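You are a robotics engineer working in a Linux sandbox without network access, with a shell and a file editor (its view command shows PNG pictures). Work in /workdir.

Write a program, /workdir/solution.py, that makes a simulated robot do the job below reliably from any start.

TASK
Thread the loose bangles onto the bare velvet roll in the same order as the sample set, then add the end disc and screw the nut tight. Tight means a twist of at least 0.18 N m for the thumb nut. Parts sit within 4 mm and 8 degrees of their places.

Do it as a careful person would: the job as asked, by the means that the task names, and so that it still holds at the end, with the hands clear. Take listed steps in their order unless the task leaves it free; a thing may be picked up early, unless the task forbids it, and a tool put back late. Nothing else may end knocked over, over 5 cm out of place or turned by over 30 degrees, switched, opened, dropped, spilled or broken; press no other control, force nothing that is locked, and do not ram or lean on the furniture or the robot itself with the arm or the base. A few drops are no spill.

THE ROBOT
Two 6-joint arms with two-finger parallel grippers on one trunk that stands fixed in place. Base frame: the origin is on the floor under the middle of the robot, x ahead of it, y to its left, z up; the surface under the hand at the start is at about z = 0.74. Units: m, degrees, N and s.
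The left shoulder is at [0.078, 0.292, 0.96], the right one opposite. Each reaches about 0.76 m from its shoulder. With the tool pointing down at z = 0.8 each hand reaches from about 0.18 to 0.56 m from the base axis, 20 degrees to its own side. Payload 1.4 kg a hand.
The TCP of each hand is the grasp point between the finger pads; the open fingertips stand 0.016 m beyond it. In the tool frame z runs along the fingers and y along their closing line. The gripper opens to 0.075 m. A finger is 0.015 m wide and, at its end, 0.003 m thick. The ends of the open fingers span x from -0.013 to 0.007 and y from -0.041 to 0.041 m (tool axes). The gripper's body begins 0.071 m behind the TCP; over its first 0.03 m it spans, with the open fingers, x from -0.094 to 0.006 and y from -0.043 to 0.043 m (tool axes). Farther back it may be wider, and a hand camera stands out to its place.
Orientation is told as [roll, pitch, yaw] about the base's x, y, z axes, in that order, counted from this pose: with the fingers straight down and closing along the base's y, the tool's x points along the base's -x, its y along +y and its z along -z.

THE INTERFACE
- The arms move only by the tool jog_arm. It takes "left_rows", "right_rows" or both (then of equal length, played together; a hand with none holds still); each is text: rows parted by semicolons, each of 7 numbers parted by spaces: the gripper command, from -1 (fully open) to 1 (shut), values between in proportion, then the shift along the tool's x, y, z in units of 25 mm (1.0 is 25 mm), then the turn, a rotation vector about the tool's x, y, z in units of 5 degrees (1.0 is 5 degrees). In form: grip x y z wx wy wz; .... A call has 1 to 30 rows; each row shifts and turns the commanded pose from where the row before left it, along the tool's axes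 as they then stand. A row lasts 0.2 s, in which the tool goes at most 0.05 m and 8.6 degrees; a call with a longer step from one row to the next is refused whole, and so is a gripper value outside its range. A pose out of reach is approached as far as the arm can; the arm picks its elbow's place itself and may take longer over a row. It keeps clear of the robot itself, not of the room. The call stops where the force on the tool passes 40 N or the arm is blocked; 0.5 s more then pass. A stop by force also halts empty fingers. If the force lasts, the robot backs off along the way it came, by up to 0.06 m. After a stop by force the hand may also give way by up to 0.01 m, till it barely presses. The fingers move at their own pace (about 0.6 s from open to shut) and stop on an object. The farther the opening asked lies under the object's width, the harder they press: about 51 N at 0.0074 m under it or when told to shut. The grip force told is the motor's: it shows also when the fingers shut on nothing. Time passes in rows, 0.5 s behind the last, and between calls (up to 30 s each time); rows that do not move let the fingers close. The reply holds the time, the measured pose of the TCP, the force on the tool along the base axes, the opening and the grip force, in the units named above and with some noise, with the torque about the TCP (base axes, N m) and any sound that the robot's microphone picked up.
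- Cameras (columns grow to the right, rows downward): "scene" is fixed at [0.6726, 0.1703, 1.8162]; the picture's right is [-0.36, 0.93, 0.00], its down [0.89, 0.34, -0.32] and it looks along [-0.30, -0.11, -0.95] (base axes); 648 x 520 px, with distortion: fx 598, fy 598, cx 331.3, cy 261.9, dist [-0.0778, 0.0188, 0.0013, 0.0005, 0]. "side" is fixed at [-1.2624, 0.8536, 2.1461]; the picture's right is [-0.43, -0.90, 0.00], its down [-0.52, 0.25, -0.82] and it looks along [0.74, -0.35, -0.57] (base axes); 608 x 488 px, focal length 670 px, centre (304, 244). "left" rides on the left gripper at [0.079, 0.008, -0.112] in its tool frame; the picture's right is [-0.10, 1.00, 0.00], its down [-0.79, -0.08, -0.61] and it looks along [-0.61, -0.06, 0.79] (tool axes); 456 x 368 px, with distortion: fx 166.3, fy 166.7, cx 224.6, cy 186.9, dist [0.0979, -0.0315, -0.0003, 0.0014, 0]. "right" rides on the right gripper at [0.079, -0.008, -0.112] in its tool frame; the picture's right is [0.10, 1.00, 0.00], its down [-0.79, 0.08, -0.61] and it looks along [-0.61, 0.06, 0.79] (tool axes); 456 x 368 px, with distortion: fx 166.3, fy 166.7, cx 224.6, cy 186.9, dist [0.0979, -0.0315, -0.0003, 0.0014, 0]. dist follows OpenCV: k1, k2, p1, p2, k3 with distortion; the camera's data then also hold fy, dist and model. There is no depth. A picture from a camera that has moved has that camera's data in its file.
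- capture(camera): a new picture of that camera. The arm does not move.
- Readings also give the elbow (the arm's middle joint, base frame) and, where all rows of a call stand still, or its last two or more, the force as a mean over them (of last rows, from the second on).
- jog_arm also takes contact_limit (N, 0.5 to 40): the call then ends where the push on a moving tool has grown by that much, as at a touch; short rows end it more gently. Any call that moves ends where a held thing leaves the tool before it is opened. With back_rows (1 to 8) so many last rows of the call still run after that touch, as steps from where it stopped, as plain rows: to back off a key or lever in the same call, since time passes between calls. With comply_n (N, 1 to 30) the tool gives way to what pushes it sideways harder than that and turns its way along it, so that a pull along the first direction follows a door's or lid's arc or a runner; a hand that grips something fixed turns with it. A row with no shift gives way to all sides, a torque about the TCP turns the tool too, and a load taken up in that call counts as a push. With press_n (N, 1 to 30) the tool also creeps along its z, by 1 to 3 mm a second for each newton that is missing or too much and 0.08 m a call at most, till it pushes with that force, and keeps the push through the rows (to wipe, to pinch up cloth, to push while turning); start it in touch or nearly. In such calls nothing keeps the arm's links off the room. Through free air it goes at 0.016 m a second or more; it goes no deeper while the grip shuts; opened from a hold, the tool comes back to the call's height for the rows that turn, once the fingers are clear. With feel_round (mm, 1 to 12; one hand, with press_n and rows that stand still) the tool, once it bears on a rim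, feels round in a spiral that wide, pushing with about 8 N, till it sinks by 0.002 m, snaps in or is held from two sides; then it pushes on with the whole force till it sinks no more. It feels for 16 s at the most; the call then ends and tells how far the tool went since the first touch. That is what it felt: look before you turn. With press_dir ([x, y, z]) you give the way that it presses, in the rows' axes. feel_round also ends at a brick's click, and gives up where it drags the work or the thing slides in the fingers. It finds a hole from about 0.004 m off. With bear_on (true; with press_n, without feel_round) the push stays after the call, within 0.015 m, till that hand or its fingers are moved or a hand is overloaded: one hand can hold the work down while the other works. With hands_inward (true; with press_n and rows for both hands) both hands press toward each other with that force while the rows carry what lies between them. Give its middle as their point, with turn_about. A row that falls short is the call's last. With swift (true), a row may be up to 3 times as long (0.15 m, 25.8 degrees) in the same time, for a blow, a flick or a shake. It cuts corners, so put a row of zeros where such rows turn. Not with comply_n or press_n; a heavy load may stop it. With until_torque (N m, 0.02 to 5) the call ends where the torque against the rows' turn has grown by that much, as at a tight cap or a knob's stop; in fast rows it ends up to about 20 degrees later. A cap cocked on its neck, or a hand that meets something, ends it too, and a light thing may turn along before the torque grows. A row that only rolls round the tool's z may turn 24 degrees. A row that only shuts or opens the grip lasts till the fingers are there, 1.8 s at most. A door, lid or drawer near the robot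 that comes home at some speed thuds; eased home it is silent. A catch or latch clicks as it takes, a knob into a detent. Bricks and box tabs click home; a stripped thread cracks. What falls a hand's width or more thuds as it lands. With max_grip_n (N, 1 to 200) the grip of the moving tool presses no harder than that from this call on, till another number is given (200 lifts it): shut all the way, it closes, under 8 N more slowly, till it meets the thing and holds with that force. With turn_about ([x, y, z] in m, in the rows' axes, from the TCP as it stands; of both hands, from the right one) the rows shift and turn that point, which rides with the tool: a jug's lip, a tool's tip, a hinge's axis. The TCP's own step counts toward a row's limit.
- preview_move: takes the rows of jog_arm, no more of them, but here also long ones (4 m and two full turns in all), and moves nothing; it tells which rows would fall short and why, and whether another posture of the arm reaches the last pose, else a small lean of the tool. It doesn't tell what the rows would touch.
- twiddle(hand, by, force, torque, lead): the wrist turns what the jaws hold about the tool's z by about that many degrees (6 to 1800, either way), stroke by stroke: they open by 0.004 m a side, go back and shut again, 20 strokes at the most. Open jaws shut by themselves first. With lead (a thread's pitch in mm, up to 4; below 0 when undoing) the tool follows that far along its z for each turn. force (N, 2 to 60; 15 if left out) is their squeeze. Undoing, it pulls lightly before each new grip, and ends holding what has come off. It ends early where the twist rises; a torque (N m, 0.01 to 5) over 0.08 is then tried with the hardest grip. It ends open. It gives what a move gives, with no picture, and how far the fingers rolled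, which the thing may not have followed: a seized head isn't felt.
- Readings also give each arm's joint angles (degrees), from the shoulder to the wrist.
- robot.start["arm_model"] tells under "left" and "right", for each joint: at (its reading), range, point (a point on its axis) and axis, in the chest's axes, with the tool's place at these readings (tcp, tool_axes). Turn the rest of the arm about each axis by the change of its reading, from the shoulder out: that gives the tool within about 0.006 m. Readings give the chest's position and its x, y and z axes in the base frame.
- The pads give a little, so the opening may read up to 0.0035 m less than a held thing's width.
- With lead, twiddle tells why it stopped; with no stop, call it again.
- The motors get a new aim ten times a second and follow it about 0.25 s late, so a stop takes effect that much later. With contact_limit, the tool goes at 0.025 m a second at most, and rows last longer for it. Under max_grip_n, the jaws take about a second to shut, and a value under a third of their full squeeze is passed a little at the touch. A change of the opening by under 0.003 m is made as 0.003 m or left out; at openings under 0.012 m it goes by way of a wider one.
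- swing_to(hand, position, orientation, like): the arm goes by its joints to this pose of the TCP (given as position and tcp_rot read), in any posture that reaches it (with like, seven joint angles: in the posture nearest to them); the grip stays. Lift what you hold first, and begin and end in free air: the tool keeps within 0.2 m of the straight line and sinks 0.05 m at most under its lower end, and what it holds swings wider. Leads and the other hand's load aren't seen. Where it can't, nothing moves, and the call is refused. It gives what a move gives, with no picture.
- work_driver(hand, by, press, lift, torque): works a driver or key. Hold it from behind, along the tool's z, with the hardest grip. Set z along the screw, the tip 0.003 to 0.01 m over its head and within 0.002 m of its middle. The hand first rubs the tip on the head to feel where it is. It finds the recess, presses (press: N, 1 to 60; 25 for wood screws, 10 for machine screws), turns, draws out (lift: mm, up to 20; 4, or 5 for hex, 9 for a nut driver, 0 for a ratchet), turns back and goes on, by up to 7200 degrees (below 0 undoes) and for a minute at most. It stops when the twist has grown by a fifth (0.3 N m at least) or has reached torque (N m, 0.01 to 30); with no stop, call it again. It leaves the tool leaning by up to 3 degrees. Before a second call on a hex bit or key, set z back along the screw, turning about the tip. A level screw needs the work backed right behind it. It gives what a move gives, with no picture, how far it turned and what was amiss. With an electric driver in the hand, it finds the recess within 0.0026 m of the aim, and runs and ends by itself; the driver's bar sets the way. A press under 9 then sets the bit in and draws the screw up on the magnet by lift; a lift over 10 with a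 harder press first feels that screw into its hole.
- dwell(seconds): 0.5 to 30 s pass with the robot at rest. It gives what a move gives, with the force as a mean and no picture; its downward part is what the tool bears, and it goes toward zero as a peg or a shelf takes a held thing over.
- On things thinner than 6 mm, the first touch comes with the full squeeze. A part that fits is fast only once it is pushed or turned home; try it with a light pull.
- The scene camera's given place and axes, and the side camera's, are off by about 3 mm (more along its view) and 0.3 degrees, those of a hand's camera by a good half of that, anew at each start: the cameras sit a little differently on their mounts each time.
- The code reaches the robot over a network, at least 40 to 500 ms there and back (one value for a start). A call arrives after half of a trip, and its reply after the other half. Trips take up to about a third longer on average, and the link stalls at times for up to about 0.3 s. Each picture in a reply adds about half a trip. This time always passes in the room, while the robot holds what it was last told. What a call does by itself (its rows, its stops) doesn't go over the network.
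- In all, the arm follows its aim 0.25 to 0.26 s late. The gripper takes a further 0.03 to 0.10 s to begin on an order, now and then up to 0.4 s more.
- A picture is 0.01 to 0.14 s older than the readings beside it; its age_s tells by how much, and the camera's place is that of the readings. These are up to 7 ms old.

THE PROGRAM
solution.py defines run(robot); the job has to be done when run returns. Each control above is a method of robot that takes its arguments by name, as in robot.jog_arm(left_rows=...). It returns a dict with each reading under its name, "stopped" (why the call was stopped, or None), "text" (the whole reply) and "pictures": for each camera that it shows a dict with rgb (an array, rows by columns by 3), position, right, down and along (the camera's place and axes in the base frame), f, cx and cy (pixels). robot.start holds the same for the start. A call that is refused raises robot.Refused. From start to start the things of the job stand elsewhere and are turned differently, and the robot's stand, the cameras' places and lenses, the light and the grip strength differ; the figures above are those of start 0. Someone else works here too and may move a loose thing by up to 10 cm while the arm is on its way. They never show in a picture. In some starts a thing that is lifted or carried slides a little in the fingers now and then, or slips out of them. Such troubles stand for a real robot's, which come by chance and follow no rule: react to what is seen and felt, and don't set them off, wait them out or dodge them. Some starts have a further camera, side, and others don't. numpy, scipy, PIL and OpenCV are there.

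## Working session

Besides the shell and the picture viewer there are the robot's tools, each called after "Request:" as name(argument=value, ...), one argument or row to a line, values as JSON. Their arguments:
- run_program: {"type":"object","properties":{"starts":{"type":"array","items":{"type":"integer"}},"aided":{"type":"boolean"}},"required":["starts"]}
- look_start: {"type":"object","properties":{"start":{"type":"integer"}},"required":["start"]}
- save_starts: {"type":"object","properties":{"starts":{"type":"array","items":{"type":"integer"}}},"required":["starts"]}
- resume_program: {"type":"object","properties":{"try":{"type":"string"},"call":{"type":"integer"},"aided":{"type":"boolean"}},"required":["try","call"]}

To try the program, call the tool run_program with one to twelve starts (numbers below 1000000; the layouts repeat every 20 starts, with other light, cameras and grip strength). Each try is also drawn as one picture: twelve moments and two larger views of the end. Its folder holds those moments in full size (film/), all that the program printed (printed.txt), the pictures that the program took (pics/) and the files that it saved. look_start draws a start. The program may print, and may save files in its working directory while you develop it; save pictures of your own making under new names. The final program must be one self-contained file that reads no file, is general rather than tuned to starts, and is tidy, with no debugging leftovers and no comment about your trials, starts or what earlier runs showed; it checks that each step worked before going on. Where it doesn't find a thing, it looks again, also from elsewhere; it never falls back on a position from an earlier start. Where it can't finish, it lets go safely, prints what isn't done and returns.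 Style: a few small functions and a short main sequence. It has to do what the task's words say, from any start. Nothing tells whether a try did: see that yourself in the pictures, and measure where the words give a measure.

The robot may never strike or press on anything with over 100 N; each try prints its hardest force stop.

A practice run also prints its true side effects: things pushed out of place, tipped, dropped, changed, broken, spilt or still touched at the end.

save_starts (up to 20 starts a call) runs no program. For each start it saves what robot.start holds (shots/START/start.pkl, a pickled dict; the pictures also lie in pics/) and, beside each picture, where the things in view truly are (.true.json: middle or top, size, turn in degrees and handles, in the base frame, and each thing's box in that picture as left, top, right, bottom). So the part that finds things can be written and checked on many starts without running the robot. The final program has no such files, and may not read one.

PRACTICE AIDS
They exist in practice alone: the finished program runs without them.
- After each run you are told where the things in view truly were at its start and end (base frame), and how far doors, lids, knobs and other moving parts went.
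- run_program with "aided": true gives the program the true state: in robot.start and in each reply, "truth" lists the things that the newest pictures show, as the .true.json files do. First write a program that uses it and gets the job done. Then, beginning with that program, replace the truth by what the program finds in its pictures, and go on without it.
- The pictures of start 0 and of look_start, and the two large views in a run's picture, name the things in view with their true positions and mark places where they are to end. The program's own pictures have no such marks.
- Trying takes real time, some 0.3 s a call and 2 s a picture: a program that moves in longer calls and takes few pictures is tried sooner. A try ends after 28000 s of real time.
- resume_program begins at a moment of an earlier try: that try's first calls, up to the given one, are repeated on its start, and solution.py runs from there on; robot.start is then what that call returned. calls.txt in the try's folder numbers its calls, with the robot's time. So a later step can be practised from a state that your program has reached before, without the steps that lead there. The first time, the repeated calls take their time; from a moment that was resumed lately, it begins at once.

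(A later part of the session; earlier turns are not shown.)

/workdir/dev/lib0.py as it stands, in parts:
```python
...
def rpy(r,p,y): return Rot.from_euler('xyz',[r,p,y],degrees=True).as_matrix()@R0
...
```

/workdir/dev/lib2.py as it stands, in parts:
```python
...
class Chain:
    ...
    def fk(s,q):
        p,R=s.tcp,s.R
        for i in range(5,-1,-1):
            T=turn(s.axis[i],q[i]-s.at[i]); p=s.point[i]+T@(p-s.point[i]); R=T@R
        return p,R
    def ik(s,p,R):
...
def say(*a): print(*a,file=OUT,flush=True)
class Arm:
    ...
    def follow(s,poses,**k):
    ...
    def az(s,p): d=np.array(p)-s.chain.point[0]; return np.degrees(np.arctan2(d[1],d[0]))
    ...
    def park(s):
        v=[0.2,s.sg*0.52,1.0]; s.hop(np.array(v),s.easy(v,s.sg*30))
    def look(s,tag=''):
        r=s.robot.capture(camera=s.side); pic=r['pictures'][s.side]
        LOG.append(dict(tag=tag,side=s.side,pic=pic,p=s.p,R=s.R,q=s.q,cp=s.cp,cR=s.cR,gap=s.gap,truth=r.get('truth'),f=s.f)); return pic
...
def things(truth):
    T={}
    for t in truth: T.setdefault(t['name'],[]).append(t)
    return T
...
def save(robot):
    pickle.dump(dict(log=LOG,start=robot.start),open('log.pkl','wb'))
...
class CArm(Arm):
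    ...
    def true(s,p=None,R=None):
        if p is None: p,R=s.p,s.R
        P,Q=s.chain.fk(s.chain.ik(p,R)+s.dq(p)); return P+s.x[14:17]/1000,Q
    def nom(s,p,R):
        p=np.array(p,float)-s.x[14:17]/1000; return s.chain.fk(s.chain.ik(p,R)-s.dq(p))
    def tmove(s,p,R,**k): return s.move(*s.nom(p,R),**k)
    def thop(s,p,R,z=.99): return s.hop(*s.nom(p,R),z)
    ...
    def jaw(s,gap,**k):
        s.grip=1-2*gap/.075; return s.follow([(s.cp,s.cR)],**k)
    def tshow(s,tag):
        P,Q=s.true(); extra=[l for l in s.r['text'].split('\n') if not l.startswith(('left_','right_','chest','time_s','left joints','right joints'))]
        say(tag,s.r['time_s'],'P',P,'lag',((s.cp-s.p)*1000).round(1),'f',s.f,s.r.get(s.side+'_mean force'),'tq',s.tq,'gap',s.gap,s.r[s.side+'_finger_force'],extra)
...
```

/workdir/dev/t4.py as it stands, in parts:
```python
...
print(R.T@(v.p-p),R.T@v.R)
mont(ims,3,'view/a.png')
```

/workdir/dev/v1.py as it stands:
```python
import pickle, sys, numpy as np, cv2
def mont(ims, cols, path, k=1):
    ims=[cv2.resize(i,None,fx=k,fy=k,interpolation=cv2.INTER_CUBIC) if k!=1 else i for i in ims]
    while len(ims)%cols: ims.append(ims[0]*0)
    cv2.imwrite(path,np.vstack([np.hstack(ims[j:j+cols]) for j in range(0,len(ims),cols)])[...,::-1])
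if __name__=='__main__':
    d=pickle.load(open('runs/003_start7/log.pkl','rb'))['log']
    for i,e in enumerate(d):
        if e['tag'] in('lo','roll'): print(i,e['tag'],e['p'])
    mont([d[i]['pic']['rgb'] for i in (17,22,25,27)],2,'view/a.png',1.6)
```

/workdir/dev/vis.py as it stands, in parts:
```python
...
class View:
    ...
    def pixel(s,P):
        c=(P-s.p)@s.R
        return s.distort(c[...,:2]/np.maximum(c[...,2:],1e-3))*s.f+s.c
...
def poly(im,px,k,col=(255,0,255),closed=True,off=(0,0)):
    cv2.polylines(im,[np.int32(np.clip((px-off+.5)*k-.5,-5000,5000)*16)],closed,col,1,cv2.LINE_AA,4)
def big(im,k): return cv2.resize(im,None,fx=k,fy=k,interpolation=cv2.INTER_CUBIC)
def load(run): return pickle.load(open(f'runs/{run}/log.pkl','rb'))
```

```bash
cd /workdir; cut -c1-200 runs/006_start0/out.txt | grep -v "truth bare" | grep -v "0.238, -0.109" | grep -v "truth broad" | head -64
```

```text
  settle 0 [ 3.1 -0.5  3.4] [ 0.29  0.29  0.76 -0.77  0.34  0.46] [ 0.29  0.29  0.76 -0.77  0.34  0.46]
  settle 1 [-0.2 -0.2 -0.8] [-0.11 -0.18 -0.11  0.26 -0.14 -0.34] [ 0.18  0.11  0.64 -0.52  0.19  0.12]
  settle 2 [-0.9  0.5 -1.4] [ 0.03 -0.19 -0.31  0.37  0.    0.2 ] [ 0.21 -0.07  0.34 -0.15  0.2   0.32]
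  settle 3 [-1.4  0.4 -1.4] [-0.04 -0.17 -0.31  0.25 -0.    0.14] [ 0.17 -0.24  0.03  0.1   0.19  0.46]
  settle 4 [-1.5 -0.  -1.4] [-0.18 -0.2  -0.27  0.24 -0.14 -0.3 ] [-0.01 -0.44 -0.24  0.34  0.05  0.16]
  settle 5 [-1.5  0.  -0.6] [-0.09 -0.02 -0.21 -0.01 -0.04 -0.32] [-0.1  -0.45 -0.45  0.33  0.   -0.16]
  settle 0 [ 1.2 -0.4  2. ] [ 0.03  0.51  0.11 -0.36 -0.04 -0.29] [ 0.03  0.51  0.11 -0.36 -0.04 -0.29]
  settle 1 [ 1.  -0.8  1.1] [-0.11  0.21  0.13 -0.18 -0.03 -0.24] [-0.08  0.73  0.25 -0.55 -0.07 -0.53]
  settle 2 [ 0.9 -0.8  1. ] [-0.13  0.21  0.1  -0.14 -0.02 -0.16] [-0.22  0.95  0.35 -0.7  -0.09 -0.7 ]
  settle 3 [ 0.8 -1.1  1. ] [-0.22  0.19  0.12 -0.14 -0.02 -0.15] [-0.44  1.15  0.47 -0.85 -0.12 -0.85]
at 25.2 P [0.239  0.2447 0.77  ] lag [-4.3  3.7 -5.4] f [-0.1  1.   8.8] None tq [-0.29  0.1  -0.01] gap 0.0749 0.0 []
shut 27.6 P [0.239  0.2446 0.7699] lag [-4.3  3.8 -5.3] f [1.6 0.9 8. ] [0.51, -0.6, 7.19] tq [-0.1   0.21  0.  ] gap 0.0555 17.0 []
     truth gold chain bangle [0.24, 0.245, 0.756] 97.0 0 [0.751, 0.761] {}
up 29.3 P [0.2372 0.2443 0.8061] lag [0.9 1.2 2.9] f [ 0.   0.7 -0.4] None tq [-0.04  0.03 -0.02] gap 0.0512 16.2 []
     truth gold chain bangle [0.237, 0.245, 0.793] 97.0 1 [0.787, 0.798] {}
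in hand [0.0026 0.0007 0.0129]
  settle 0 [ 0.1 -0.2 10.8] [ 0.1   1.17  0.52 -0.36  0.33  0.16] [ 0.1   1.16  0.55 -0.38  0.33  0.16]
  settle 1 [ 0.4  0.2 -3.3] [ 0.03 -0.92  0.71 -0.55 -0.03  0.19] [ 0.13  0.23  1.29 -0.95  0.3   0.35]
  settle 2 [ 0.  -0.9 -4.3] [-0.1  -0.76  0.23 -0.04 -0.03  0.06] [ 0.03 -0.53  1.55 -1.01  0.27  0.42]
  settle 3 [-0.1 -0.8 -5.5] [-0.08 -0.66 -0.2   0.29 -0.06 -0.22] [-0.05 -1.21  1.38 -0.74  0.2   0.2 ]
  settle 4 [-0.1 -0.2 -2.7] [-0.02 -0.13 -0.46  0.42 -0.05 -0.15] [-0.07 -1.35  0.95 -0.34  0.16  0.05]
  settle 5 [-0.5  0.4  1.1] [ 0.    0.46 -0.56  0.33 -0.03 -0.13] [-0.07 -0.89  0.42 -0.03  0.12 -0.08]
over 46.1 P [0.3741 0.0245 0.964 ] lag [0.1 1.4 3.7] f [ 0.8 -0.8 -0.4] None tq [ 0.01 -0.02 -0.01] gap 0.0512 16.2 []
     truth gold chain bangle [0.372, 0.025, 0.951] 73.0 1 [0.946, 0.957] {}
0.925 48.5 P [0.3743 0.0239 0.9417] lag [ 0.6  0.4 -3.4] f [ 0.7 -0.3  0.6] None tq [ 0.04 -0.02  0.03] gap 0.0512 16.1 []
     truth gold chain bangle [0.372, 0.024, 0.929] 73.0 1 [0.924, 0.935] {}
STOP stopped in row 3 (left hand): the force on the tool changed by as much as was asked; the commanded pose now lies on the row's line, as far along as the tool got
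0.9 51.7 P [0.3761 0.0245 0.9221] lag [0. 0. 0.] f [-0.5  1.   1.4] None tq [ 0.01 -0.07  0.01] gap 0.0507 17.6 ["stopped in row 3 (left hand): the force on the tool changed by as much as was asked; t
     truth gold chain bangle [0.374, 0.025, 0.91] 73.0 1 [0.904, 0.916] {}
STOP stopped in row 2 (left hand): the force on the tool changed by as much as was asked; the commanded pose now lies on the row's line, as far along as the tool got
0.88 53.6 P [0.376  0.0243 0.922 ] lag [0. 0. 0.] f [-2.   1.8 -0.1] None tq [-0.02 -0.04  0.  ] gap 0.0507 18.0 ["stopped in row 2 (left hand): the force on the tool changed by as much as was asked; 
     truth gold chain bangle [0.374, 0.025, 0.91] 73.0 1 [0.904, 0.916] {}
STOP stopped in row 2 (left hand): the force on the tool changed by as much as was asked; the commanded pose now lies on the row's line, as far along as the tool got
0.865 55.7 P [0.3743 0.0262 0.923 ] lag [0. 0. 0.] f [ 0.6 -0.2 -0.1] None tq [-0.01  0.    0.  ] gap 0.0507 18.2 ["stopped in row 2 (left hand): the force on the tool changed by as much as was asked;
     truth gold chain bangle [0.372, 0.027, 0.911] 73.0 1 [0.905, 0.916] {}
open 57.4 P [0.3748 0.0254 0.9242] lag [-0.5  0.8 -1.2] f [-1.9  1.6 -1.4] [-1.48, 1.3, -0.53] tq [ 0.04 -0.02 -0.02] gap 0.0747 0.1 []
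     truth gold chain bangle [0.372, 0.027, 0.9] 70.0 27 [0.878, 0.922] {}
  settle 0 [ 0.9 -5.3  4.1] [-0.18 -0.15  1.41 -1.4   1.02 -0.01] [-0.18 -0.14  1.41 -1.41  1.02 -0.01]
  settle 1 [-1.8  0.6 -1.5] [ 0.05 -0.09 -0.39  0.27  0.2  -0.18] [-0.13 -0.23  1.02 -1.15  1.22 -0.18]
  settle 2 [-2.1  0.1 -1.4] [-0.08 -0.08 -0.38  0.24  0.2  -0.21] [-0.21 -0.3   0.64 -0.91  1.42 -0.39]
  settle 3 [-0.8  0.7 -1.6] [-0.06 -0.16 -0.33  0.39 -0.2  -0.19] [-0.28 -0.45  0.31 -0.53  1.23 -0.58]
  settle 4 [ 0.6  0.3 -0.5] [ 0.01 -0.14 -0.01  0.16 -0.16  0.18] [-0.27 -0.59  0.3  -0.38  1.07 -0.4 ]
  settle 5 [ 0.6 -0.2 -0.3] [-0.09 -0.16  0.07  0.09 -0.16  0.19] [-0.36 -0.74  0.38 -0.3   0.91 -0.22]
  settle 0 [ 2.2 -4.   3. ] [-0.31 -0.01  1.07 -0.98  0.11 -0.24] [-0.31 -0.01  1.07 -0.98  0.11 -0.24]
  settle 1 [ 1.2 -2.3  0.9] [-0.15  0.02  0.28 -0.    0.12 -0.18] [-0.46  0.02  1.35 -0.99  0.22 -0.42]
  settle 2 [ 1.4 -1.5  0.8] [ 0.06  0.03  0.22  0.04  0.23 -0.07] [-0.41  0.06  1.57 -0.97  0.45 -0.49]
  settle 3 [ 1.2 -1.7  0.7] [ 0.02  0.16 -0.03  0.36  0.23 -0.11] [-0.39  0.22  1.54 -0.61  0.68 -0.6 ]
at 80.3 P [0.2675 0.1458 0.7697] lag [-7.  10.5 -5.1] f [-0.1 -0.3  5.7] None tq [-0.2   0.12  0.  ] gap 0.0746 0.1 []
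shut 83.2 P [0.2669 0.1456 0.7697] lag [-6.4 10.7 -5.2] f [1.  0.2 3.7] [-0.05, -0.47, 5.35] tq [-0.07  0.09  0.03] gap 0.0485 11.5 []
up 84.9 P [0.2641 0.1442 0.8062] lag [2.3 2.9 2.7] f [ 0.4  0.8 -0.7] None tq [-0.03  0.01 -0.03] gap 0.0423 16.9 []
in hand [-0.1691 -0.0308 -0.0668]
  settle 0 [ 2.1 -3.9  4.3] [-0.06 -0.32  1.47 -1.18  0.64 -0.02] [-0.06 -0.32  1.48 -1.18  0.64 -0.02]
  settle 1 [-1.5 -0.9 -1.4] [-0.07 -0.28 -0.08  0.07  0.39 -0.14] [-0.13 -0.59  1.39 -1.11  1.02 -0.16]
  settle 2 [-1.  -0.9 -1.7] [-0.17 -0.26 -0.18  0.29  0.1  -0.14] [-0.3  -0.85  1.22 -0.83  1.12 -0.29]
  settle 3 [-0.1  0.4 -1.8] [ 0.06 -0.27 -0.2   0.33  0.02 -0.  ] [-0.24 -1.12  1.02 -0.5   1.14 -0.29]
  settle 4 [-0.6  0.6 -1.8] [ 0.02 -0.33 -0.12  0.11 -0.02 -0.04] [-0.22 -1.44  0.9  -0.4   1.12 -0.33]
  settle 5 [0.1 0.4 0.5] [-0.01  0.25 -0.2   0.13 -0.14  0.02] [-0.23 -1.18  0.7  -0.27  0.98 -0.31]
over 99.5 P [0.2782 0.1504 0.8554] lag [1.7 3.8 2.2] f [0.1 0.2 0.3] None tq [ 0.01 -0.01 -0.01] gap 0.0423 17.5 []
0.925 101.9 P [0.2813 0.1453 0.8345] lag [-2.7  4.7 -4.5] f [0.  0.9 0.8] None tq [ 0.02  0.03 -0.02] gap 0.0423 16.6 []
0.9 104.3 P [0.2811 0.1462 0.8083] lag [-2.5  3.8 -3.3] f [0.3 0.5 0. ] None tq [0.06 0.03 0.03] gap 0.0423 16.7 []
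0.88 106.4 P [0.2801 0.146  0.7885] lag [-1.5  4.  -3.5] f [-0.6  0.1  0.2] None tq [ 0.02 -0.03 -0.01] gap 0.0423 17.0 []
0.865 108.3 P [0.2797 0.1457 0.7724] lag [-1.1  4.3 -2.4] f [-0.3  0.3  0.2] None tq [ 0.01  0.03 -0.01] gap 0.0423 17.7 []
open 110.0 P [0.2789 0.1462 0.7714] lag [-0.3  3.8 -1.5] f [-1.4  1.   0.5] [-0.43, 0.31, 0.47] tq [ 0.01 -0.02  0.02] gap 0.075 0.1 []
  settle 0 [ 3.1 -3.4  2.2] [-0.14 -0.33  1.11 -0.82  0.86 -0.09] [-0.14 -0.33  1.11 -0.83  0.86 -0.09]
```

```bash
cd /workdir; cat > dev/sheet.py <<'E'
from vis import *
import sys
run=sys.argv[1]; L=load(run)['log']; idx=eval(sys.argv[2]); k=float(sys.argv[3]) if len(sys.argv)>3 else 2.5
box=eval(sys.argv[4]) if len(sys.argv)>4 else (150,300,100,220); ims=[]
for i in idx:
    e=L[i]; im=big(e['pic']['rgb'][box[2]:box[3],box[0]:box[1]],k); cv2.putText(im,f"{i} {e['tag']} {e.get('gap','')}",(5,18),0,.55,(255,255,0),2); ims.append(im)
mont(ims,max(1,int(1550//ims[0].shape[1])),'view/a.png')
E
python3 dev/sheet.py 006_start0 "[1,2,3,4,6,9,10,14,15,23,24,25]"; tail -8 runs/006_start0/out.txt | cut -c1-200
```

```text
  settle 2 [-0.2 -1.2 -0.9] [-0.13 -0.03 -0.23  0.31  0.05 -0.18] [-0.5  -0.34  0.82 -0.53  0.36 -0.57]
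  settle 3 [-0.1 -0.3 -1. ] [ 0.01 -0.07 -0.19  0.31  0.06 -0.15] [-0.5  -0.4   0.64 -0.23  0.42 -0.71]
at 134.2 P [0.4217 0.3192 0.7679] lag [-2.1  4.5  1.5] f [-0.4 -0.5  0.7] None tq [0.04 0.01 0.  ] gap 0.075 0.2 []
shut 136.7 P [0.4196 0.3187 0.7678] lag [-0.   4.9  1.5] f [-1.5 -0.1  0.1] [-0.62, -0.21, 0.29] tq [ 0.02 -0.06  0.01] gap 0.0578 19.1 []
     truth end disc [0.424, 0.319, 0.756] 116.0 0 [0.751, 0.761] {}
up 138.4 P [0.4167 0.3155 0.8008] lag [5.2 3.2 8. ] f [-0.2  0.6 -0.5] None tq [ 0.03 -0.03  0.02] gap 0.0578 19.7 []
     truth end disc [0.42, 0.317, 0.789] 116.0 1 [0.783, 0.795] {}
in hand [ 0.0448 -0.286  -0.1053]
```

View /workdir/view/a.png

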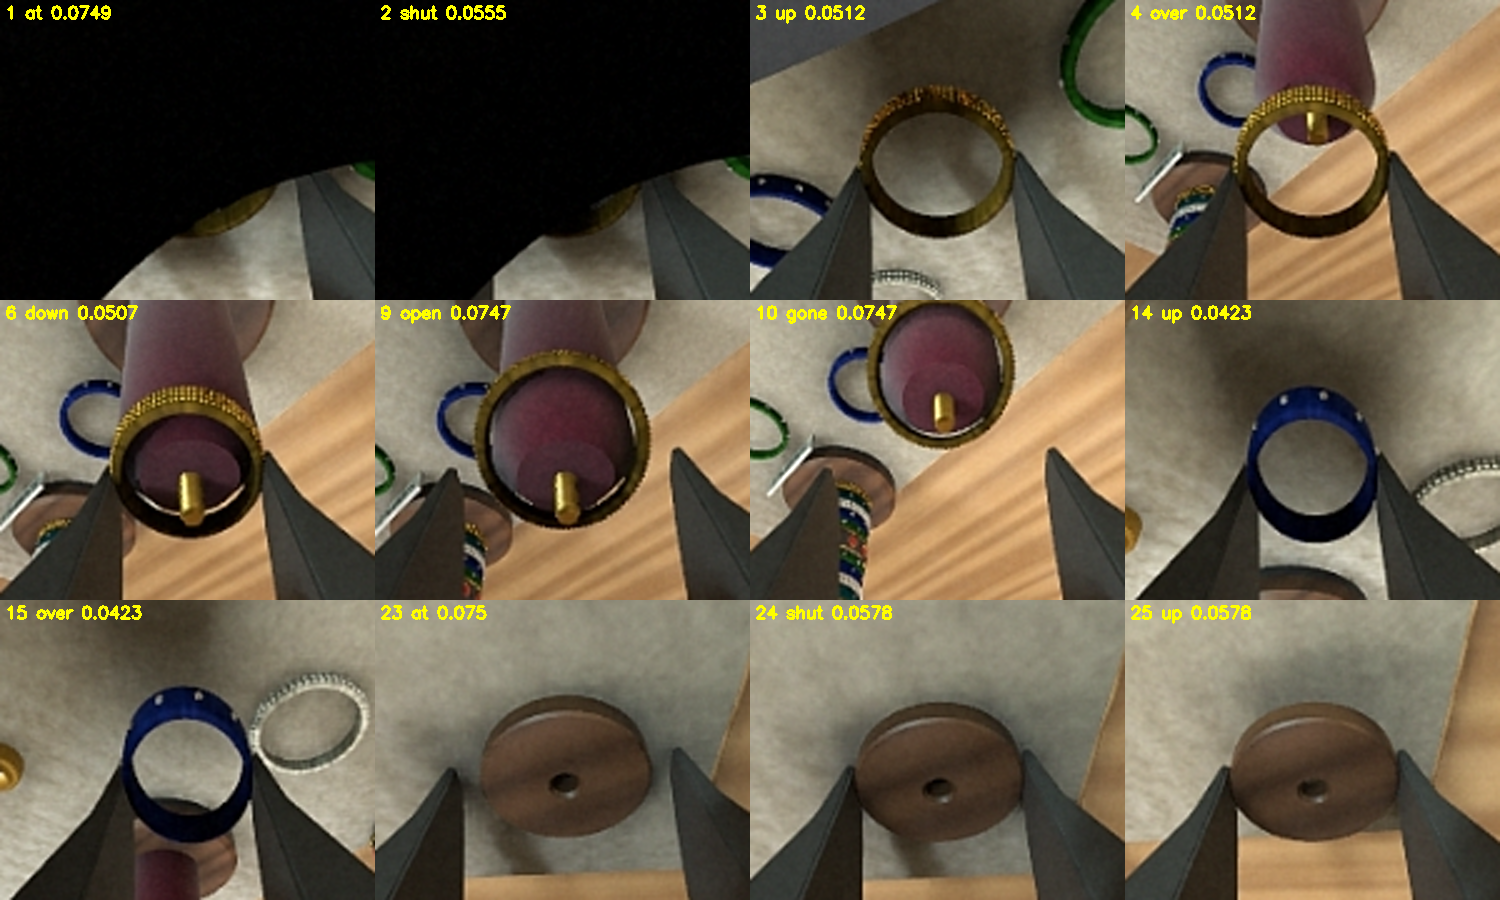

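```bash
cd /workdir
cat > dev/t5.py <<'E'
from vis import *
from lib0 import rpy
import itertools
def boxedges(lo,hi):
    C=np.array(list(itertools.product(*zip(lo,hi)))); return [(C[i],C[j]) for i in range(8) for j in range(i) if (C[i]!=C[j]).sum()==1]
def draw(im,v,k,lo,hi,p=np.zeros(3),R=np.eye(3),col=(255,0,255),off=(0,0)):
    for a,b in boxedges(lo,hi): poly(im,v.pixel(p+np.linspace(a,b,8)@R.T),k,col,False,off)
ims=[]
for i,cam in((0,'scene'),(3,'scene'),(8,'scene'),(1,'scene'),(8,'side'),(4,'scene')):
    s=pickle.load(open(f'shots/{i}/start.pkl','rb')); v=View(s['pictures'][cam]); im=cv2.resize(v.rgb,None,fx=.8,fy=.8,interpolation=cv2.INTER_AREA)
    draw(im,v,.8,(-.06,-.42,.81),(.16,.42,.872))
    o=np.zeros((416,518,3),np.uint8); o[:im.shape[0],:im.shape[1]]=im[:416,:518]; ims.append(o)
mont(ims,3,'view/a.png')
E
python3 dev/t5.py
```

```text
(no output)
```

View /workdir/view/a.png

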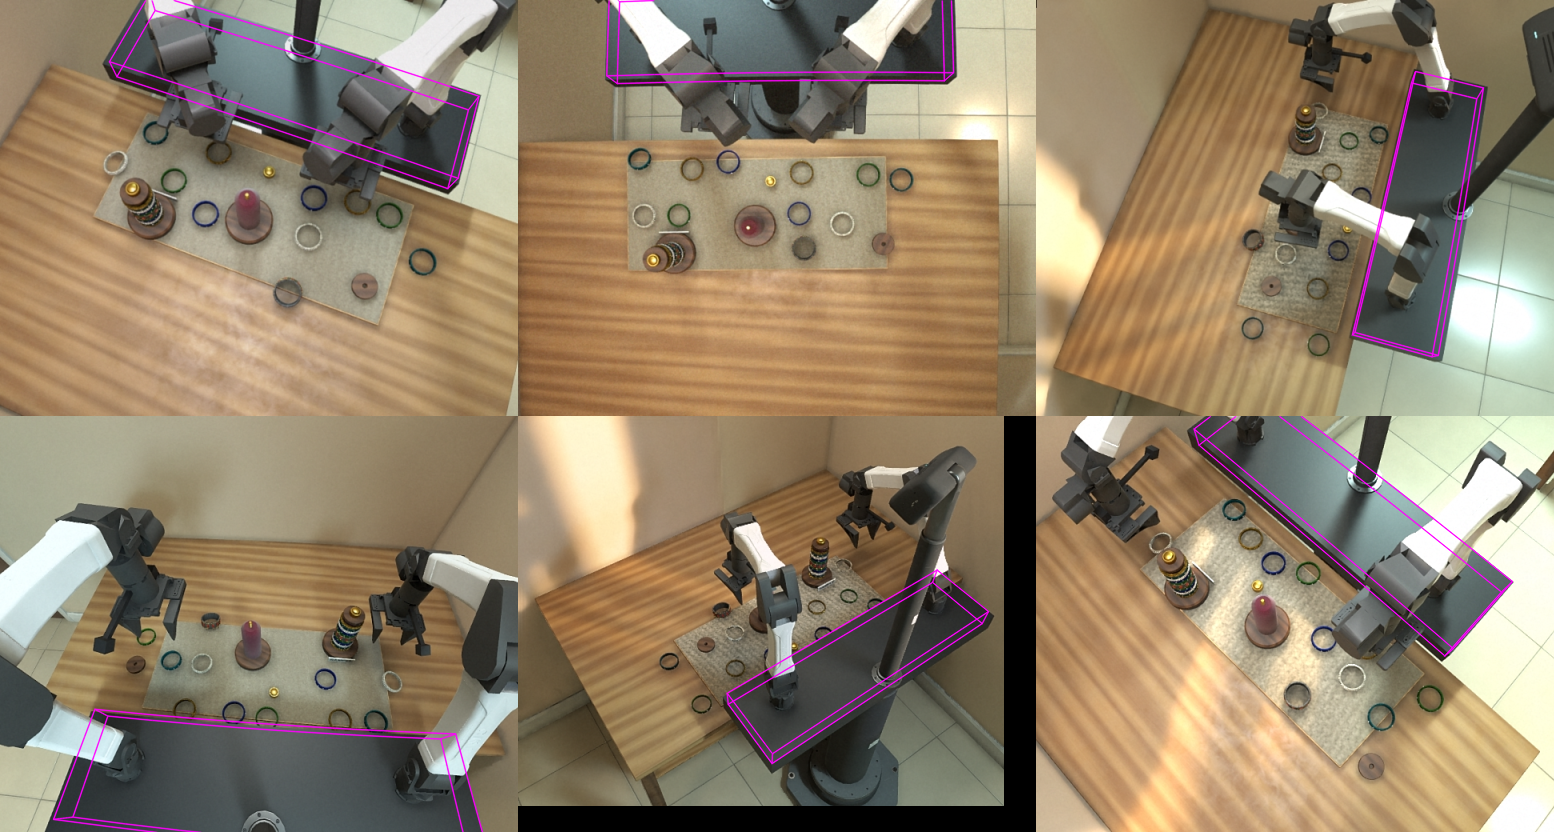

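```bash
cd /workdir; cat > dev/t6.py <<'E'
from vis import *
from lib0 import rpy
import itertools
def boxedges(lo,hi):
    C=np.array(list(itertools.product(*zip(lo,hi)))); return [(C[i],C[j]) for i in range(8) for j in range(i) if (C[i]!=C[j]).sum()==1]
def draw(im,v,k,lo,hi,p=np.zeros(3),R=np.eye(3),col=(255,0,255),off=(0,0)):
    for a,b in boxedges(lo,hi): poly(im,v.pixel(p+np.linspace(a,b,8)@R.T),k,col,False,off)
ims=[]
def crop(v,P,r):
    c=np.round(v.pixel(np.array(P))).astype(int)-r; k=380/(2*r)
    pad=cv2.copyMakeBorder(v.rgb,200,200,200,200,0); return cv2.resize(pad[c[1]+200:c[1]+200+2*r,c[0]+200:c[0]+200+2*r],(380,380),interpolation=cv2.INTER_CUBIC),k,c
for i,cam,P in((0,'scene',(.16,.42,.83)),(1,'scene',(.16,.42,.83)),(8,'side',(.1,.42,.83)),(8,'scene',(.16,.42,.83))):
    s=pickle.load(open(f'shots/{i}/start.pkl','rb')); v=View(s['pictures'][cam]); im,k,c=crop(v,P,45)
    draw(im,v,k,(-.08,-.42,.79),(.16,.42,.852),off=c); ims.append(im)
for i,cam,h in((8,'scene','right'),(4,'scene','right'),(1,'scene','left'),(8,'side','right'),(5,'scene','left'),(19,'scene','right'),(1,'scene','right'),(12,'side','right')):
    s=pickle.load(open(f'shots/{i}/start.pkl','rb')); v=View(s['pictures'][cam]); R=rpy(*s[h+'_tcp_rot']); p=np.array(s[h+'_position'])
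    r=int(.17*v.f[0]/np.linalg.norm(p+[0,0,.1]-v.p)); im,k,c=crop(v,p+[0.02,0,.1],r); im=np.uint8(255*(im/255)**.6)
    draw(im,v,k,(-.094,-.043,-.101),(.006,.043,-.071),p,R,off=c); draw(im,v,k,(-.013,-.041,.015),(.007,.041,.016),p,R,(0,255,0),off=c)
    y=.008 if h=='left' else -.008; draw(im,v,k,(.072,y-.015,-.135),(.102,y+.015,-.105),p,R,(255,255,0),off=c)
    draw(im,v,k,(-.084,-.04,-.206),(-.004,.04,-.126),p,R,(0,255,255),off=c); ims.append(im)
mont(ims,4,'view/a.png')
E
python3 dev/t6.py
```

```text
(no output)
```

View /workdir/view/a.png

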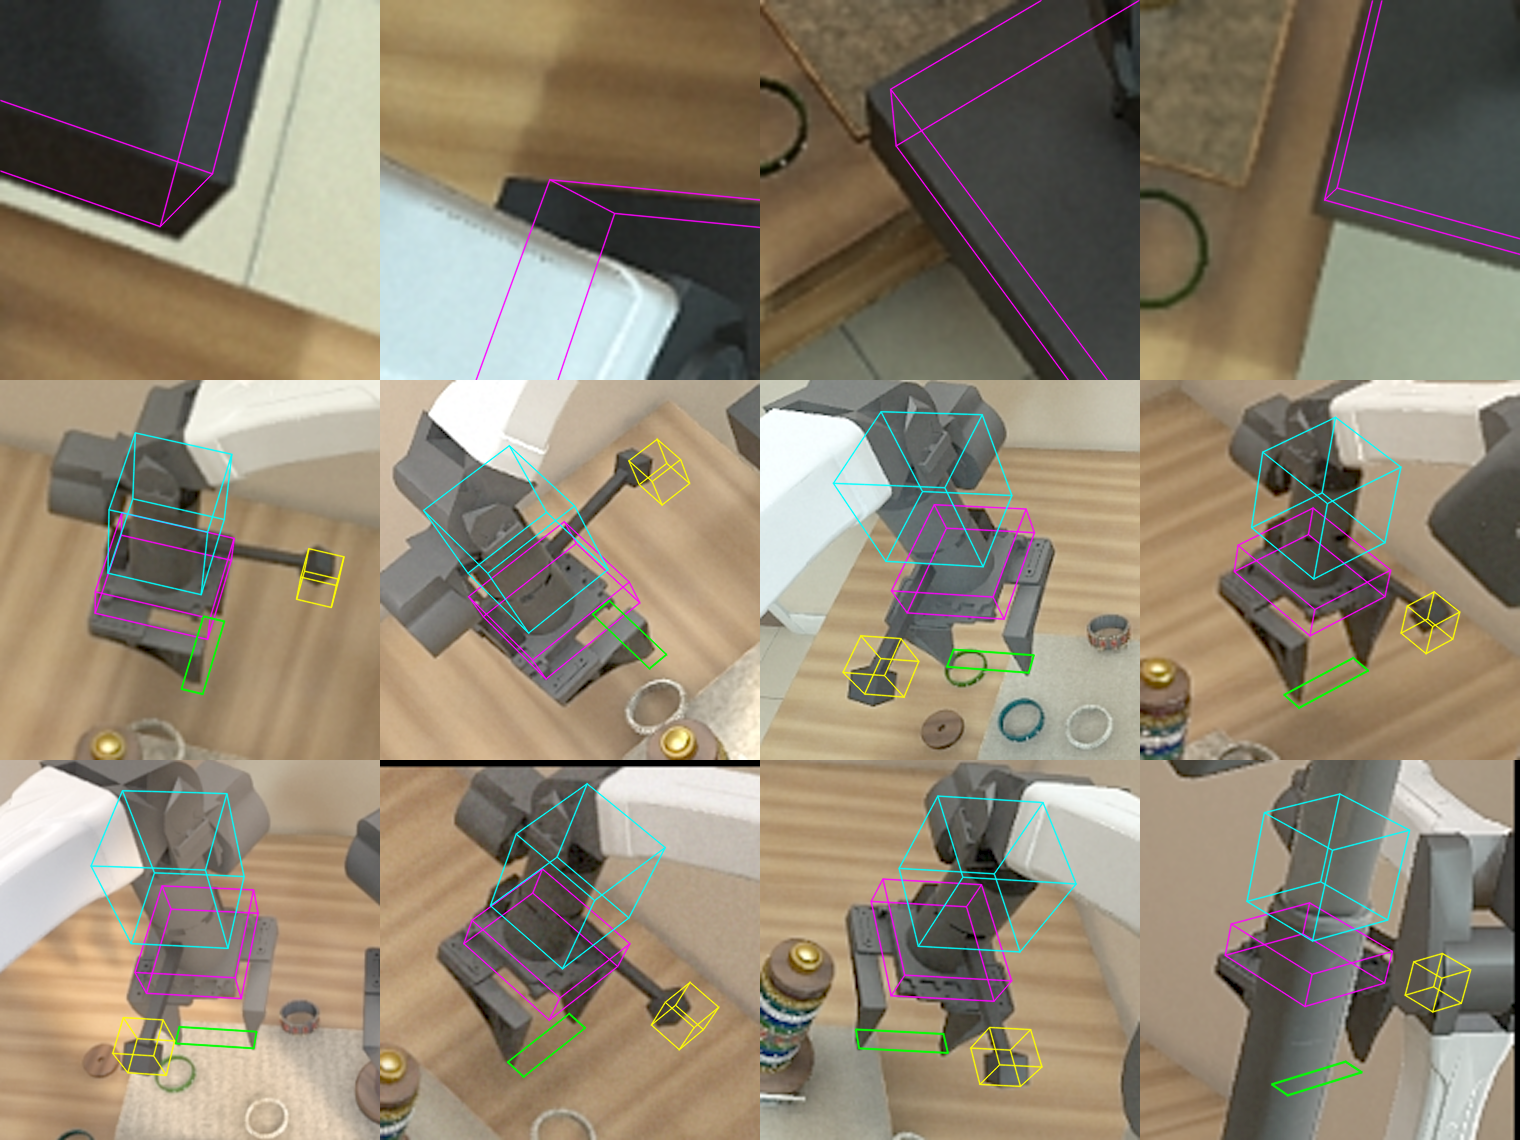

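```bash
cd /workdir
cat >> dev/lib2.py <<'E'
def step(a,p,R,gain=1,n=None,**k):
    q0=a.chain.ik(a.cp,a.cR); d=gain*(a.chain.ik(*a.nom(p,R))-a.chain.ik(a.p,a.R)); n=n or int(np.abs(d).max()//2)+1
    r=a.follow([a.chain.fk(q0+d*i/n) for i in range(1,n+1)],**k); say('   step err',((a.true()[0]-p)*1000).round(1),'f',a.f); return r
def find(r,name,near):
    return min([t for t in r['truth'] if t['name']==name],key=lambda t:np.linalg.norm(np.array(t['centre'])-near))
def pick(a,robot,name,c,R,gap,lift,**k):
    p=np.array([c[0],c[1],.751+lift+.016])-R[:,2]*[1,1,0]*.012
    a.thop(p+[0,0,.04],R)
    for z in(.025,.012,.004,0): step(a,p+[0,0,z],R)
    a.jaw(gap,**k); a.follow([(a.cp,a.cR)]*3); a.tshow('shut'); a.look('shut')
    a.tmove(p+[0,0,.04],R); a.tshow('up'); r=robot.capture(camera=a.side); a.look('up')
    P,Q=a.true(); off=Q.T@(np.array(find(r,name,P)['centre'])-P); say('in hand',off); return off
def st(a,name):
    t=find(a.r,name,a.true()[0]); b=find(a.r,'bare bangle roll',0); say('     truth',t['centre'],t['yaw'],t['tilt'],'roll',b['centre'],b['yaw'],b['tilt'])
E
cat dev/lib2.py > solution.py; cat >> solution.py <<'E'
def run(robot):
  try:
    L,Rr=CArm(robot,'left'),CArm(robot,'right'); T=things(robot.start['truth'])
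    roll=np.array(T['bare bangle roll'][0]['centre'])*[1,1,0]
    Rr.park(); a=L
    for name,gap in(('pearl bangle',.058),('blue silk bangle',.058),('end disc',.054),('thumb nut',.023)):
        say(name); c=np.array(max(T[name],key=lambda t:t['centre'][1])['centre']); 
        lean=6 if name!='thumb nut' else 0
        off=pick(a,robot,name,c,rpy(0,-lean,a.az(c)),gap,.002 if lean else .004)
        R=rpy(0,-lean,a.az(roll)+(0 if lean else 80)); p=roll-R@off+[0,0,.952]
        a.thop(p,R,.98); a.look('over'); a.tshow('over'); st(a,name)
        zs={'p':(.94,.925,.9,.88,.865),'b':(.94,.92,.89,.865),'e':(.946,.941,.937,.932,.925,.919),'t':(.949,.946,.943)}[name[0]]
        for z in zs:
            p[2]=z-(R@off)[2]; step(a,p,R); a.look('down'); st(a,name)
            if name[0] in 'et' and z>.936:
                e=roll-np.array(find(a.r,name,p)['centre']); p[:2]=a.true()[0][:2]+e[:2]
        if name[0]=='t': break
        a.jaw(.075); a.tshow('open'); a.look('open'); st(a,name)
        p[2]=.96; a.tmove(p,R); a.look('gone'); st(a,name)
    save(robot)
  except Exception as e:
    save(robot); raise
E
```

```text
(no output)
```

Request:
run_program(
  starts=[0],
  aided=true,
)

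```text
start 0: the program crashed; ended at 28 s after 15 calls; force stops 0; side effects: set bangle8 is still touched; picture: runs/007_start0/film.png
truly, at the start (base frame, m): bare bangle roll middle [0.375, 0.025, 0.841], turned -90.0 degrees; gold chain bangle middle [0.238, -0.109, 0.756], turned -123.0 degrees; teal silk bangle middle [0.321, 0.429, 0.746], turned 128.0 degrees; pearl bangle middle [0.352, -0.334, 0.753], turned -178.0 degrees; blue silk bangle middle [0.268, 0.146, 0.757], turned -173.0 degrees; green silk bangle middle [0.345, -0.18, 0.756], turned -90.0 degrees; broad ruby bangle middle [0.498, 0.164, 0.762], turned 31.0 degrees; green silk bangle middle [0.245, 0.325, 0.756], turned -90.0 degrees; blue silk bangle middle [0.395, -0.076, 0.757], turned -2.0 degrees; pearl bangle middle [0.361, 0.165, 0.756], turned 161.0 degrees; teal silk bangle middle [0.245, -0.275, 0.757], turned -90.0 degrees; gold chain bangle middle [0.24, 0.245, 0.756], turned 98.0 degrees; end disc middle [0.424, 0.319, 0.756], turned 116.0 degrees; thumb nut middle [0.245, 0.025, 0.761], turned -90.0 degrees; sample bangle set middle [0.444, -0.19, 0.847], turned -90.0 degrees; bangle set board middle [0.345, 0.025, 0.745], turned -90.0 degrees
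truly, at the end (base frame, m): bare bangle roll middle [0.375, 0.025, 0.841], turned -90.0 degrees; gold chain bangle middle [0.238, -0.109, 0.756], turned -123.0 degrees; teal silk bangle middle [0.321, 0.429, 0.746], turned 128.0 degrees; pearl bangle middle [0.352, -0.334, 0.753], turned -178.0 degrees; blue silk bangle middle [0.268, 0.146, 0.757], turned -173.0 degrees; green silk bangle middle [0.345, -0.18, 0.756], turned -90.0 degrees; broad ruby bangle middle [0.498, 0.164, 0.762], turned 31.0 degrees; green silk bangle middle [0.245, 0.325, 0.756], turned -90.0 degrees; blue silk bangle middle [0.395, -0.076, 0.757], turned -2.0 degrees; pearl bangle middle [0.371, 0.027, 0.973], turned 144.0 degrees; teal silk bangle middle [0.245, -0.275, 0.757], turned -90.0 degrees; gold chain bangle middle [0.24, 0.245, 0.756], turned 98.0 degrees; end disc middle [0.424, 0.319, 0.756], turned 116.0 degrees; thumb nut middle [0.245, 0.025, 0.761], turned -90.0 degrees; bangle set board middle [0.345, 0.025, 0.745], turned -90.0 degrees; sample bangle set middle [0.444, -0.19, 0.847], turned -90.0 degrees
Traceback (most recent call last):
  File "solution.py", line 151, in run
    a.thop(p,R,.98); a.look('over'); a.tshow('over'); st(a,name)
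    ~~~~~~^^^^^^^^^
  File "solution.py", line 111, in thop
    def thop(s,p,R,z=.99): return s.hop(*s.nom(p,R),z)
                                  ~~~~~^^^^^^^^^^^^^^^
  File "solution.py", line 82, in hop
    s.swing(p,R)
    ~~~~~~~^^^^^
  File "solution.py", line 69, in swing
    q0,q1=s.chain.ik(s.cp,s.cR),s.chain.ik(np.array(p,float),R); assert s.chain.margin(np.array(p,float),R)>1,('unreachable',p)
                                                                        ^^^^^^^^^^^^^^^^^^^^^^^^^^^^^^^^^^^^^
AssertionError: ('unreachable', array([0.3783, 0.0358, 0.9649]))
```

```bash
cd /workdir; d=$(ls -d runs/* | tail -1); echo $d; cut -c1-190 $d/out.txt | sed 's/roll \[0.375, 0.025, 0.841\] -90.0 0//' | paste -sd' ' | sed 's/  */ /g; s/step err/|/g' | fold -w 4000; tail -2 $d/calls.txt
```

```text
runs/007_start0
pearl bangle | [-0.2 0.2 -0.3] f [-0.3 0.8 0.2] | [-1.2 0.2 1.2] f [0.5 0.5 0.6] | [-0.4 -1. 0.6] f [ 0.6 -0.2 0.3] | [-0.1 -0.4 -0.4] f [0.7 0.5 2.1] shut 19.2 P [0.3593 0.1646 0.7684] lag [-2. 2.1 -4.4] f [-0.6 0.2 2. ] [-0.1, 0.24, 2.11] tq [-0.05 0.05 0.04] gap 0.0584 2.0 [] up 21.0 P [0.3556 0.1671 0.8025] lag [ 4.3 -1.6 6.5] f [-0.3 -0.3 -0.9] None tq [ 0. -0.01 -0.02] gap 0.0584 2.2 [] in hand [0.0008 0.0001 0.0125]
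14 25.2 s jog_arm
15 27.6 s jog_arm
```

```bash
cd /workdir; sed -i "s/lean=6 if name!='thumb nut' else 0/lean=14/; s/.002 if lean else .004/.004 if name[0]=='t' else .002/; s/a.az(roll)+(0 if lean else 80)/a.az(roll)/" solution.py; cat > dev/out.sh <<'E'
d=$(ls -d runs/* | tail -1); echo $d; cut -c1-${1:-190} $d/out.txt | sed 's/roll \[0.375, 0.025, 0.841\] -90.0 0//' | paste -sd' ' | sed 's/  */ /g; s/step err/|/g' | fold -w 4000; tail -1 $d/calls.txt
E
```

```text
(no output)
```

Request:
run_program(
  starts=[0],
  aided=true,
)

```text
start 0: the program ran to its end; ended at 153 s after 116 calls; force stops 0; side effects: set knob is still touched; picture: runs/008_start0/film.png
truly, at the start (base frame, m): bare bangle roll middle [0.375, 0.025, 0.841], turned -90.0 degrees; gold chain bangle middle [0.238, -0.109, 0.756], turned -123.0 degrees; teal silk bangle middle [0.321, 0.429, 0.746], turned 128.0 degrees; pearl bangle middle [0.352, -0.334, 0.753], turned -178.0 degrees; blue silk bangle middle [0.268, 0.146, 0.757], turned -173.0 degrees; green silk bangle middle [0.345, -0.18, 0.756], turned -90.0 degrees; broad ruby bangle middle [0.498, 0.164, 0.762], turned 31.0 degrees; green silk bangle middle [0.245, 0.325, 0.756], turned -90.0 degrees; blue silk bangle middle [0.395, -0.076, 0.757], turned -2.0 degrees; pearl bangle middle [0.361, 0.165, 0.756], turned 161.0 degrees; teal silk bangle middle [0.245, -0.275, 0.757], turned -90.0 degrees; gold chain bangle middle [0.24, 0.245, 0.756], turned 98.0 degrees; end disc middle [0.424, 0.319, 0.756], turned 116.0 degrees; thumb nut middle [0.245, 0.025, 0.761], turned -90.0 degrees; sample bangle set middle [0.444, -0.19, 0.847], turned -90.0 degrees; bangle set board middle [0.345,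 0.025, 0.745], turned -90.0 degrees
truly, at the end (base frame, m): bare bangle roll middle [0.375, 0.025, 0.841], turned -90.0 degrees; gold chain bangle middle [0.238, -0.109, 0.756], turned -123.0 degrees; teal silk bangle middle [0.321, 0.429, 0.746], turned 128.0 degrees; pearl bangle middle [0.352, -0.334, 0.753], turned -178.0 degrees; blue silk bangle middle [0.374, 0.025, 0.789], turned -175.0 degrees; green silk bangle middle [0.345, -0.18, 0.756], turned -90.0 degrees; broad ruby bangle middle [0.498, 0.164, 0.762], turned 31.0 degrees; green silk bangle middle [0.245, 0.325, 0.756], turned -90.0 degrees; blue silk bangle middle [0.395, -0.076, 0.757], turned -2.0 degrees; pearl bangle middle [0.375, 0.026, 0.778], turned 155.0 degrees; teal silk bangle middle [0.245, -0.275, 0.757], turned -90.0 degrees; gold chain bangle middle [0.24, 0.245, 0.756], turned 98.0 degrees; end disc middle [0.375, 0.025, 0.918], turned 72.0 degrees; thumb nut middle [0.375, 0.025, 0.95], turned -76.0 degrees; bangle set board middle [0.345, 0.025, 0.745], turned -90.0 degrees; sample bangle set middle [0.444, -0.19, 0.847], turned -90.0 degrees
```

```bash
cd /workdir; bash dev/out.sh
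```

```text
runs/008_start0
pearl bangle | [ 0.2 -0.5 -0.5] f [-0.3 -0.5 0.8] | [-2.4 0.3 -0.3] f [0.8 0.1 0.5] | [-4.7 1.3 -1.9] f [ 0. -0.3 1.5] | [ 0.3 -0.6 0. ] f [-0.8 0. 0.1] shut 19.6 P [0.3591 0.1653 0.7691] lag [ 2.9 0.1 -2. ] f [-0.9 0.2 0.7] [-0.86, 0.42, 0.36] tq [0.03 0.02 0.02] gap 0.0584 2.3 [] up 21.4 P [0.3546 0.1672 0.8027] lag [ 3.8 -1.1 6.3] f [-0.5 -0.4 -0.8] None tq [ 0. -0.03 0. ] gap 0.0584 2.2 [] in hand [0.0017 0.0004 0.0127] over 30.1 P [0.3739 0.0254 0.9602] lag [-0.3 0.3 4.3] f [ 3.5 -2.9 1. ] None tq [ 0.02 0.04 -0.02] gap 0.0584 1.9 [] truth [0.373, 0.025, 0.947] 144.0 1 | [-0.4 -0.1 -0.7] f [ 1.8 -1.5 -0.1] truth [0.373, 0.025, 0.939] 144.0 0 | [-0.1 -0.2 4.6] f [ 0.4 -0.5 1.3] truth [0.373, 0.025, 0.93] 144.0 0 | [ 1.1 -0. 6.8] f [ 0.9 -0.1 2.3] truth [0.374, 0.024, 0.907] 144.0 1 | [ 2.4 -2. 13.2] f [ 0.1 -0.4 5.2] truth [0.375, 0.024, 0.903] 148.0 9 STOP stopped in row 2 (left hand): the held thing left the tool; the commanded pose is now the measured one | [-1.5 2.1 -6.9] f [0. 0. 0.7] truth [0.375, 0.024, 0.897] 156.0 8 open 41.2 P [0.3725 0.0279 0.871 ] lag [-0.4 -0.1 -0.2] f [-0.5 0. 0. ] [0.2, -0.22, -0.03] tq [ 0.03 -0.01 0.01] gap 0.075 0.0 ['heard: thud'] truth [0.375, 0.026, 0.778] 155.0 0 truth [0.375, 0.026, 0.778] 155.0 0 blue silk bangle | [-0.3 -0.6 -1.4] f [0.1 0.8 0.8] | [ 0.7 0.3 -0.3] f [ 0. -0.7 1. ] | [ 0.2 0.3 -0.9] f [ 0.7 -0.7 0.9] | [-0.1 -0.1 1.1] f [-0.2 0.3 3.6] shut 59.4 P [0.2653 0.1473 0.77 ] lag [-0.3 1.6 -3. ] f [0. 0.2 3.5] [-0.52, 0.5, 3.26] tq [-0.03 0.07 0. ] gap 0.0582 1.5 [] up 61.1 P [0.2635 0.1491 0.8049] lag [ 2.2 -1.4 4.1] f [-0.6 -0.7 -2.2] None tq [-0.02 -0.02 -0.02] gap 0.0582 0.9 [] in hand [0.0004 0.0006 0.0132] STOP stopped in row 12 (left hand): the held thing left the tool; the commanded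 pose is now the measured one over 70.6 P [0.3734 0.0263 0.9597] lag [-0.9 0.1 5. ] f [ 1.3 -2.6 0.5] None tq [ 0. 0.02 -0.03] gap 0.0581 1.2 [] truth [0.373, 0.025, 0.948] -177.0 1 | [ 0.5 -0. -0.1] f [ 1.7 -0.5 0.3] truth [0.373, 0.025, 0.942] -177.0 0 | [-1.2 0.7 1.9] f [ 1.9 -1. -0.7] truth [0.372, 0.026, 0.923] -177.0 0 | [ 0.4 -0.2 11.1] f [ 0.1 -0.5 1.6] truth [0.374, 0.025, 0.904] -176.0 7 | [ 1.3 -0.7 1.4] f [ 0.3 -0.2 0.6] truth [0.375, 0.025, 0.873] -176.0 4 open 80.2 P [0.3731 0.026 0.8776] lag [-1.7 0.1 -6.7] f [-0.7 0.2 0. ] [0.53, -0.26, 0.59] tq [ 0.01 -0.04 -0.03] gap 0.075 0.0 [] truth [0.374, 0.025, 0.789] -175.0 0 truth [0.374, 0.025, 0.789] -175.0 0 end disc | [0.5 0.2 0.1] f [1.6 0.2 0.9] | [-0.3 1.1 -1.2] f [0. 1. 0.2] | [-0. 0.9 -0.2] f [-1.6 0.7 1.1] | [-0.4 -0.2 0.2] f [0.2 0.9 0.3] shut 98.3 P [0.4205 0.3183 0.7689] lag [-2.3 -1.9 -4. ] f [0.4 1.1 0.3] [-0.16, 0.04, 0.61] tq [-0.03 0. -0.02] gap 0.0576 24.6 [] up 100.0 P [0.4182 0.32 0.8034] lag [ 3. -1.1 5.5] f [ 0.2 -0.3 -1. ] None tq [-0.01 -0.02 -0.01] gap 0.0576 24.5 [] in hand [ 0.0001 -0.0011 0.0127] over 108.9 P [0.3737 0.0291 0.9601] lag [-0.2 -1.3 4.1] f [ 1. -1.4 1.3] None tq [0.01 0.02 0.01] gap 0.0576 24.7 [] truth [0.374, 0.028, 0.947] 72.0 1 | [-0.4 0.5 -0.5] f [ 2. -1.1 1.2] truth [0.373, 0.027, 0.945] 72.0 1 | [-0.1 -0.1 4.4] f [ 0. 0.1 -1.1] truth [0.375, 0.025, 0.945] 72.0 1 | [-0.2 0. 3. ] f [ 0.4 -1.5 0.3] truth [0.375, 0.025, 0.94] 72.0 1 | [ 0.3 -0.2 1.5] f [-3.3 1.8 -1.5] truth [0.375, 0.025, 0.933] 72.0 1 | [ 0.2 -0.6 2.9] f [0.3 0.6 0.6] truth [0.376, 0.025, 0.927] 72.0 1 | [-0.2 -0.7 -0.5] f [-1.1 0.9 0.7] truth [0.375, 0.025, 0.918] 72.0 1 open 120.1 P [0.3752 0.0257 0.9309] lag [-0.9 -0.5 -5.7] f [-1.4 0.3 0.8] [0.21, 0.14, 0.69] tq [0.01 0.01 0.01] gap 0.0746 0.0 []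 truth [0.375, 0.025, 0.918] 72.0 0 truth [0.375, 0.025, 0.918] 72.0 0 thumb nut | [ 0.9 -0.3 -1.3] f [ 0.4 0.7 -0.2] | [ 0.2 -0.8 0.2] f [0.4 1.6 0. ] | [ 0.1 -1. 0.7] f [0. 0.3 0.4] | [-0.3 -0.3 -0.2] f [-0.2 0.7 4.3] shut 137.2 P [0.24 0.0247 0.7705] lag [ 0.1 6.5 -3.7] f [-0.1 -0.7 3.7] [-0.2, -0.12, 3.37] tq [-0.01 0.02 -0.03] gap 0.0274 29.7 [] up 138.9 P [0.2394 0.0281 0.805 ] lag [ 4. -0.8 6. ] f [-0.1 0.2 -1.8] N
one tq [-0.07 -0.02 0.01] gap 0.0274 29.9 [] in hand [ 0.0006 -0.0014 0.0091] over 147.5 P [0.3742 0.0272 0.954 ] lag [ 0.5 -0.1 6.7] f [ 2.4 -1.1 0.6] None tq [0. 0.02 0.02] gap 0.0274 30.3 [] truth [0.373, 0.025, 0.947] -76.0 1 | [-1.5 -0.2 -1.1] f [-0.3 0.4 -0.7] truth [0.373, 0.026, 0.95] -76.0 1 | [-0.5 0.2 1.9] f [ 1.1 -1.5 -0.5] truth [0.375, 0.025, 0.95] -76.0 1 | [0.5 0.4 4.7] f [-0.9 1. -1.4] truth [0.375, 0.025, 0.95] -76.0 1 
116 152.3 s capture
```

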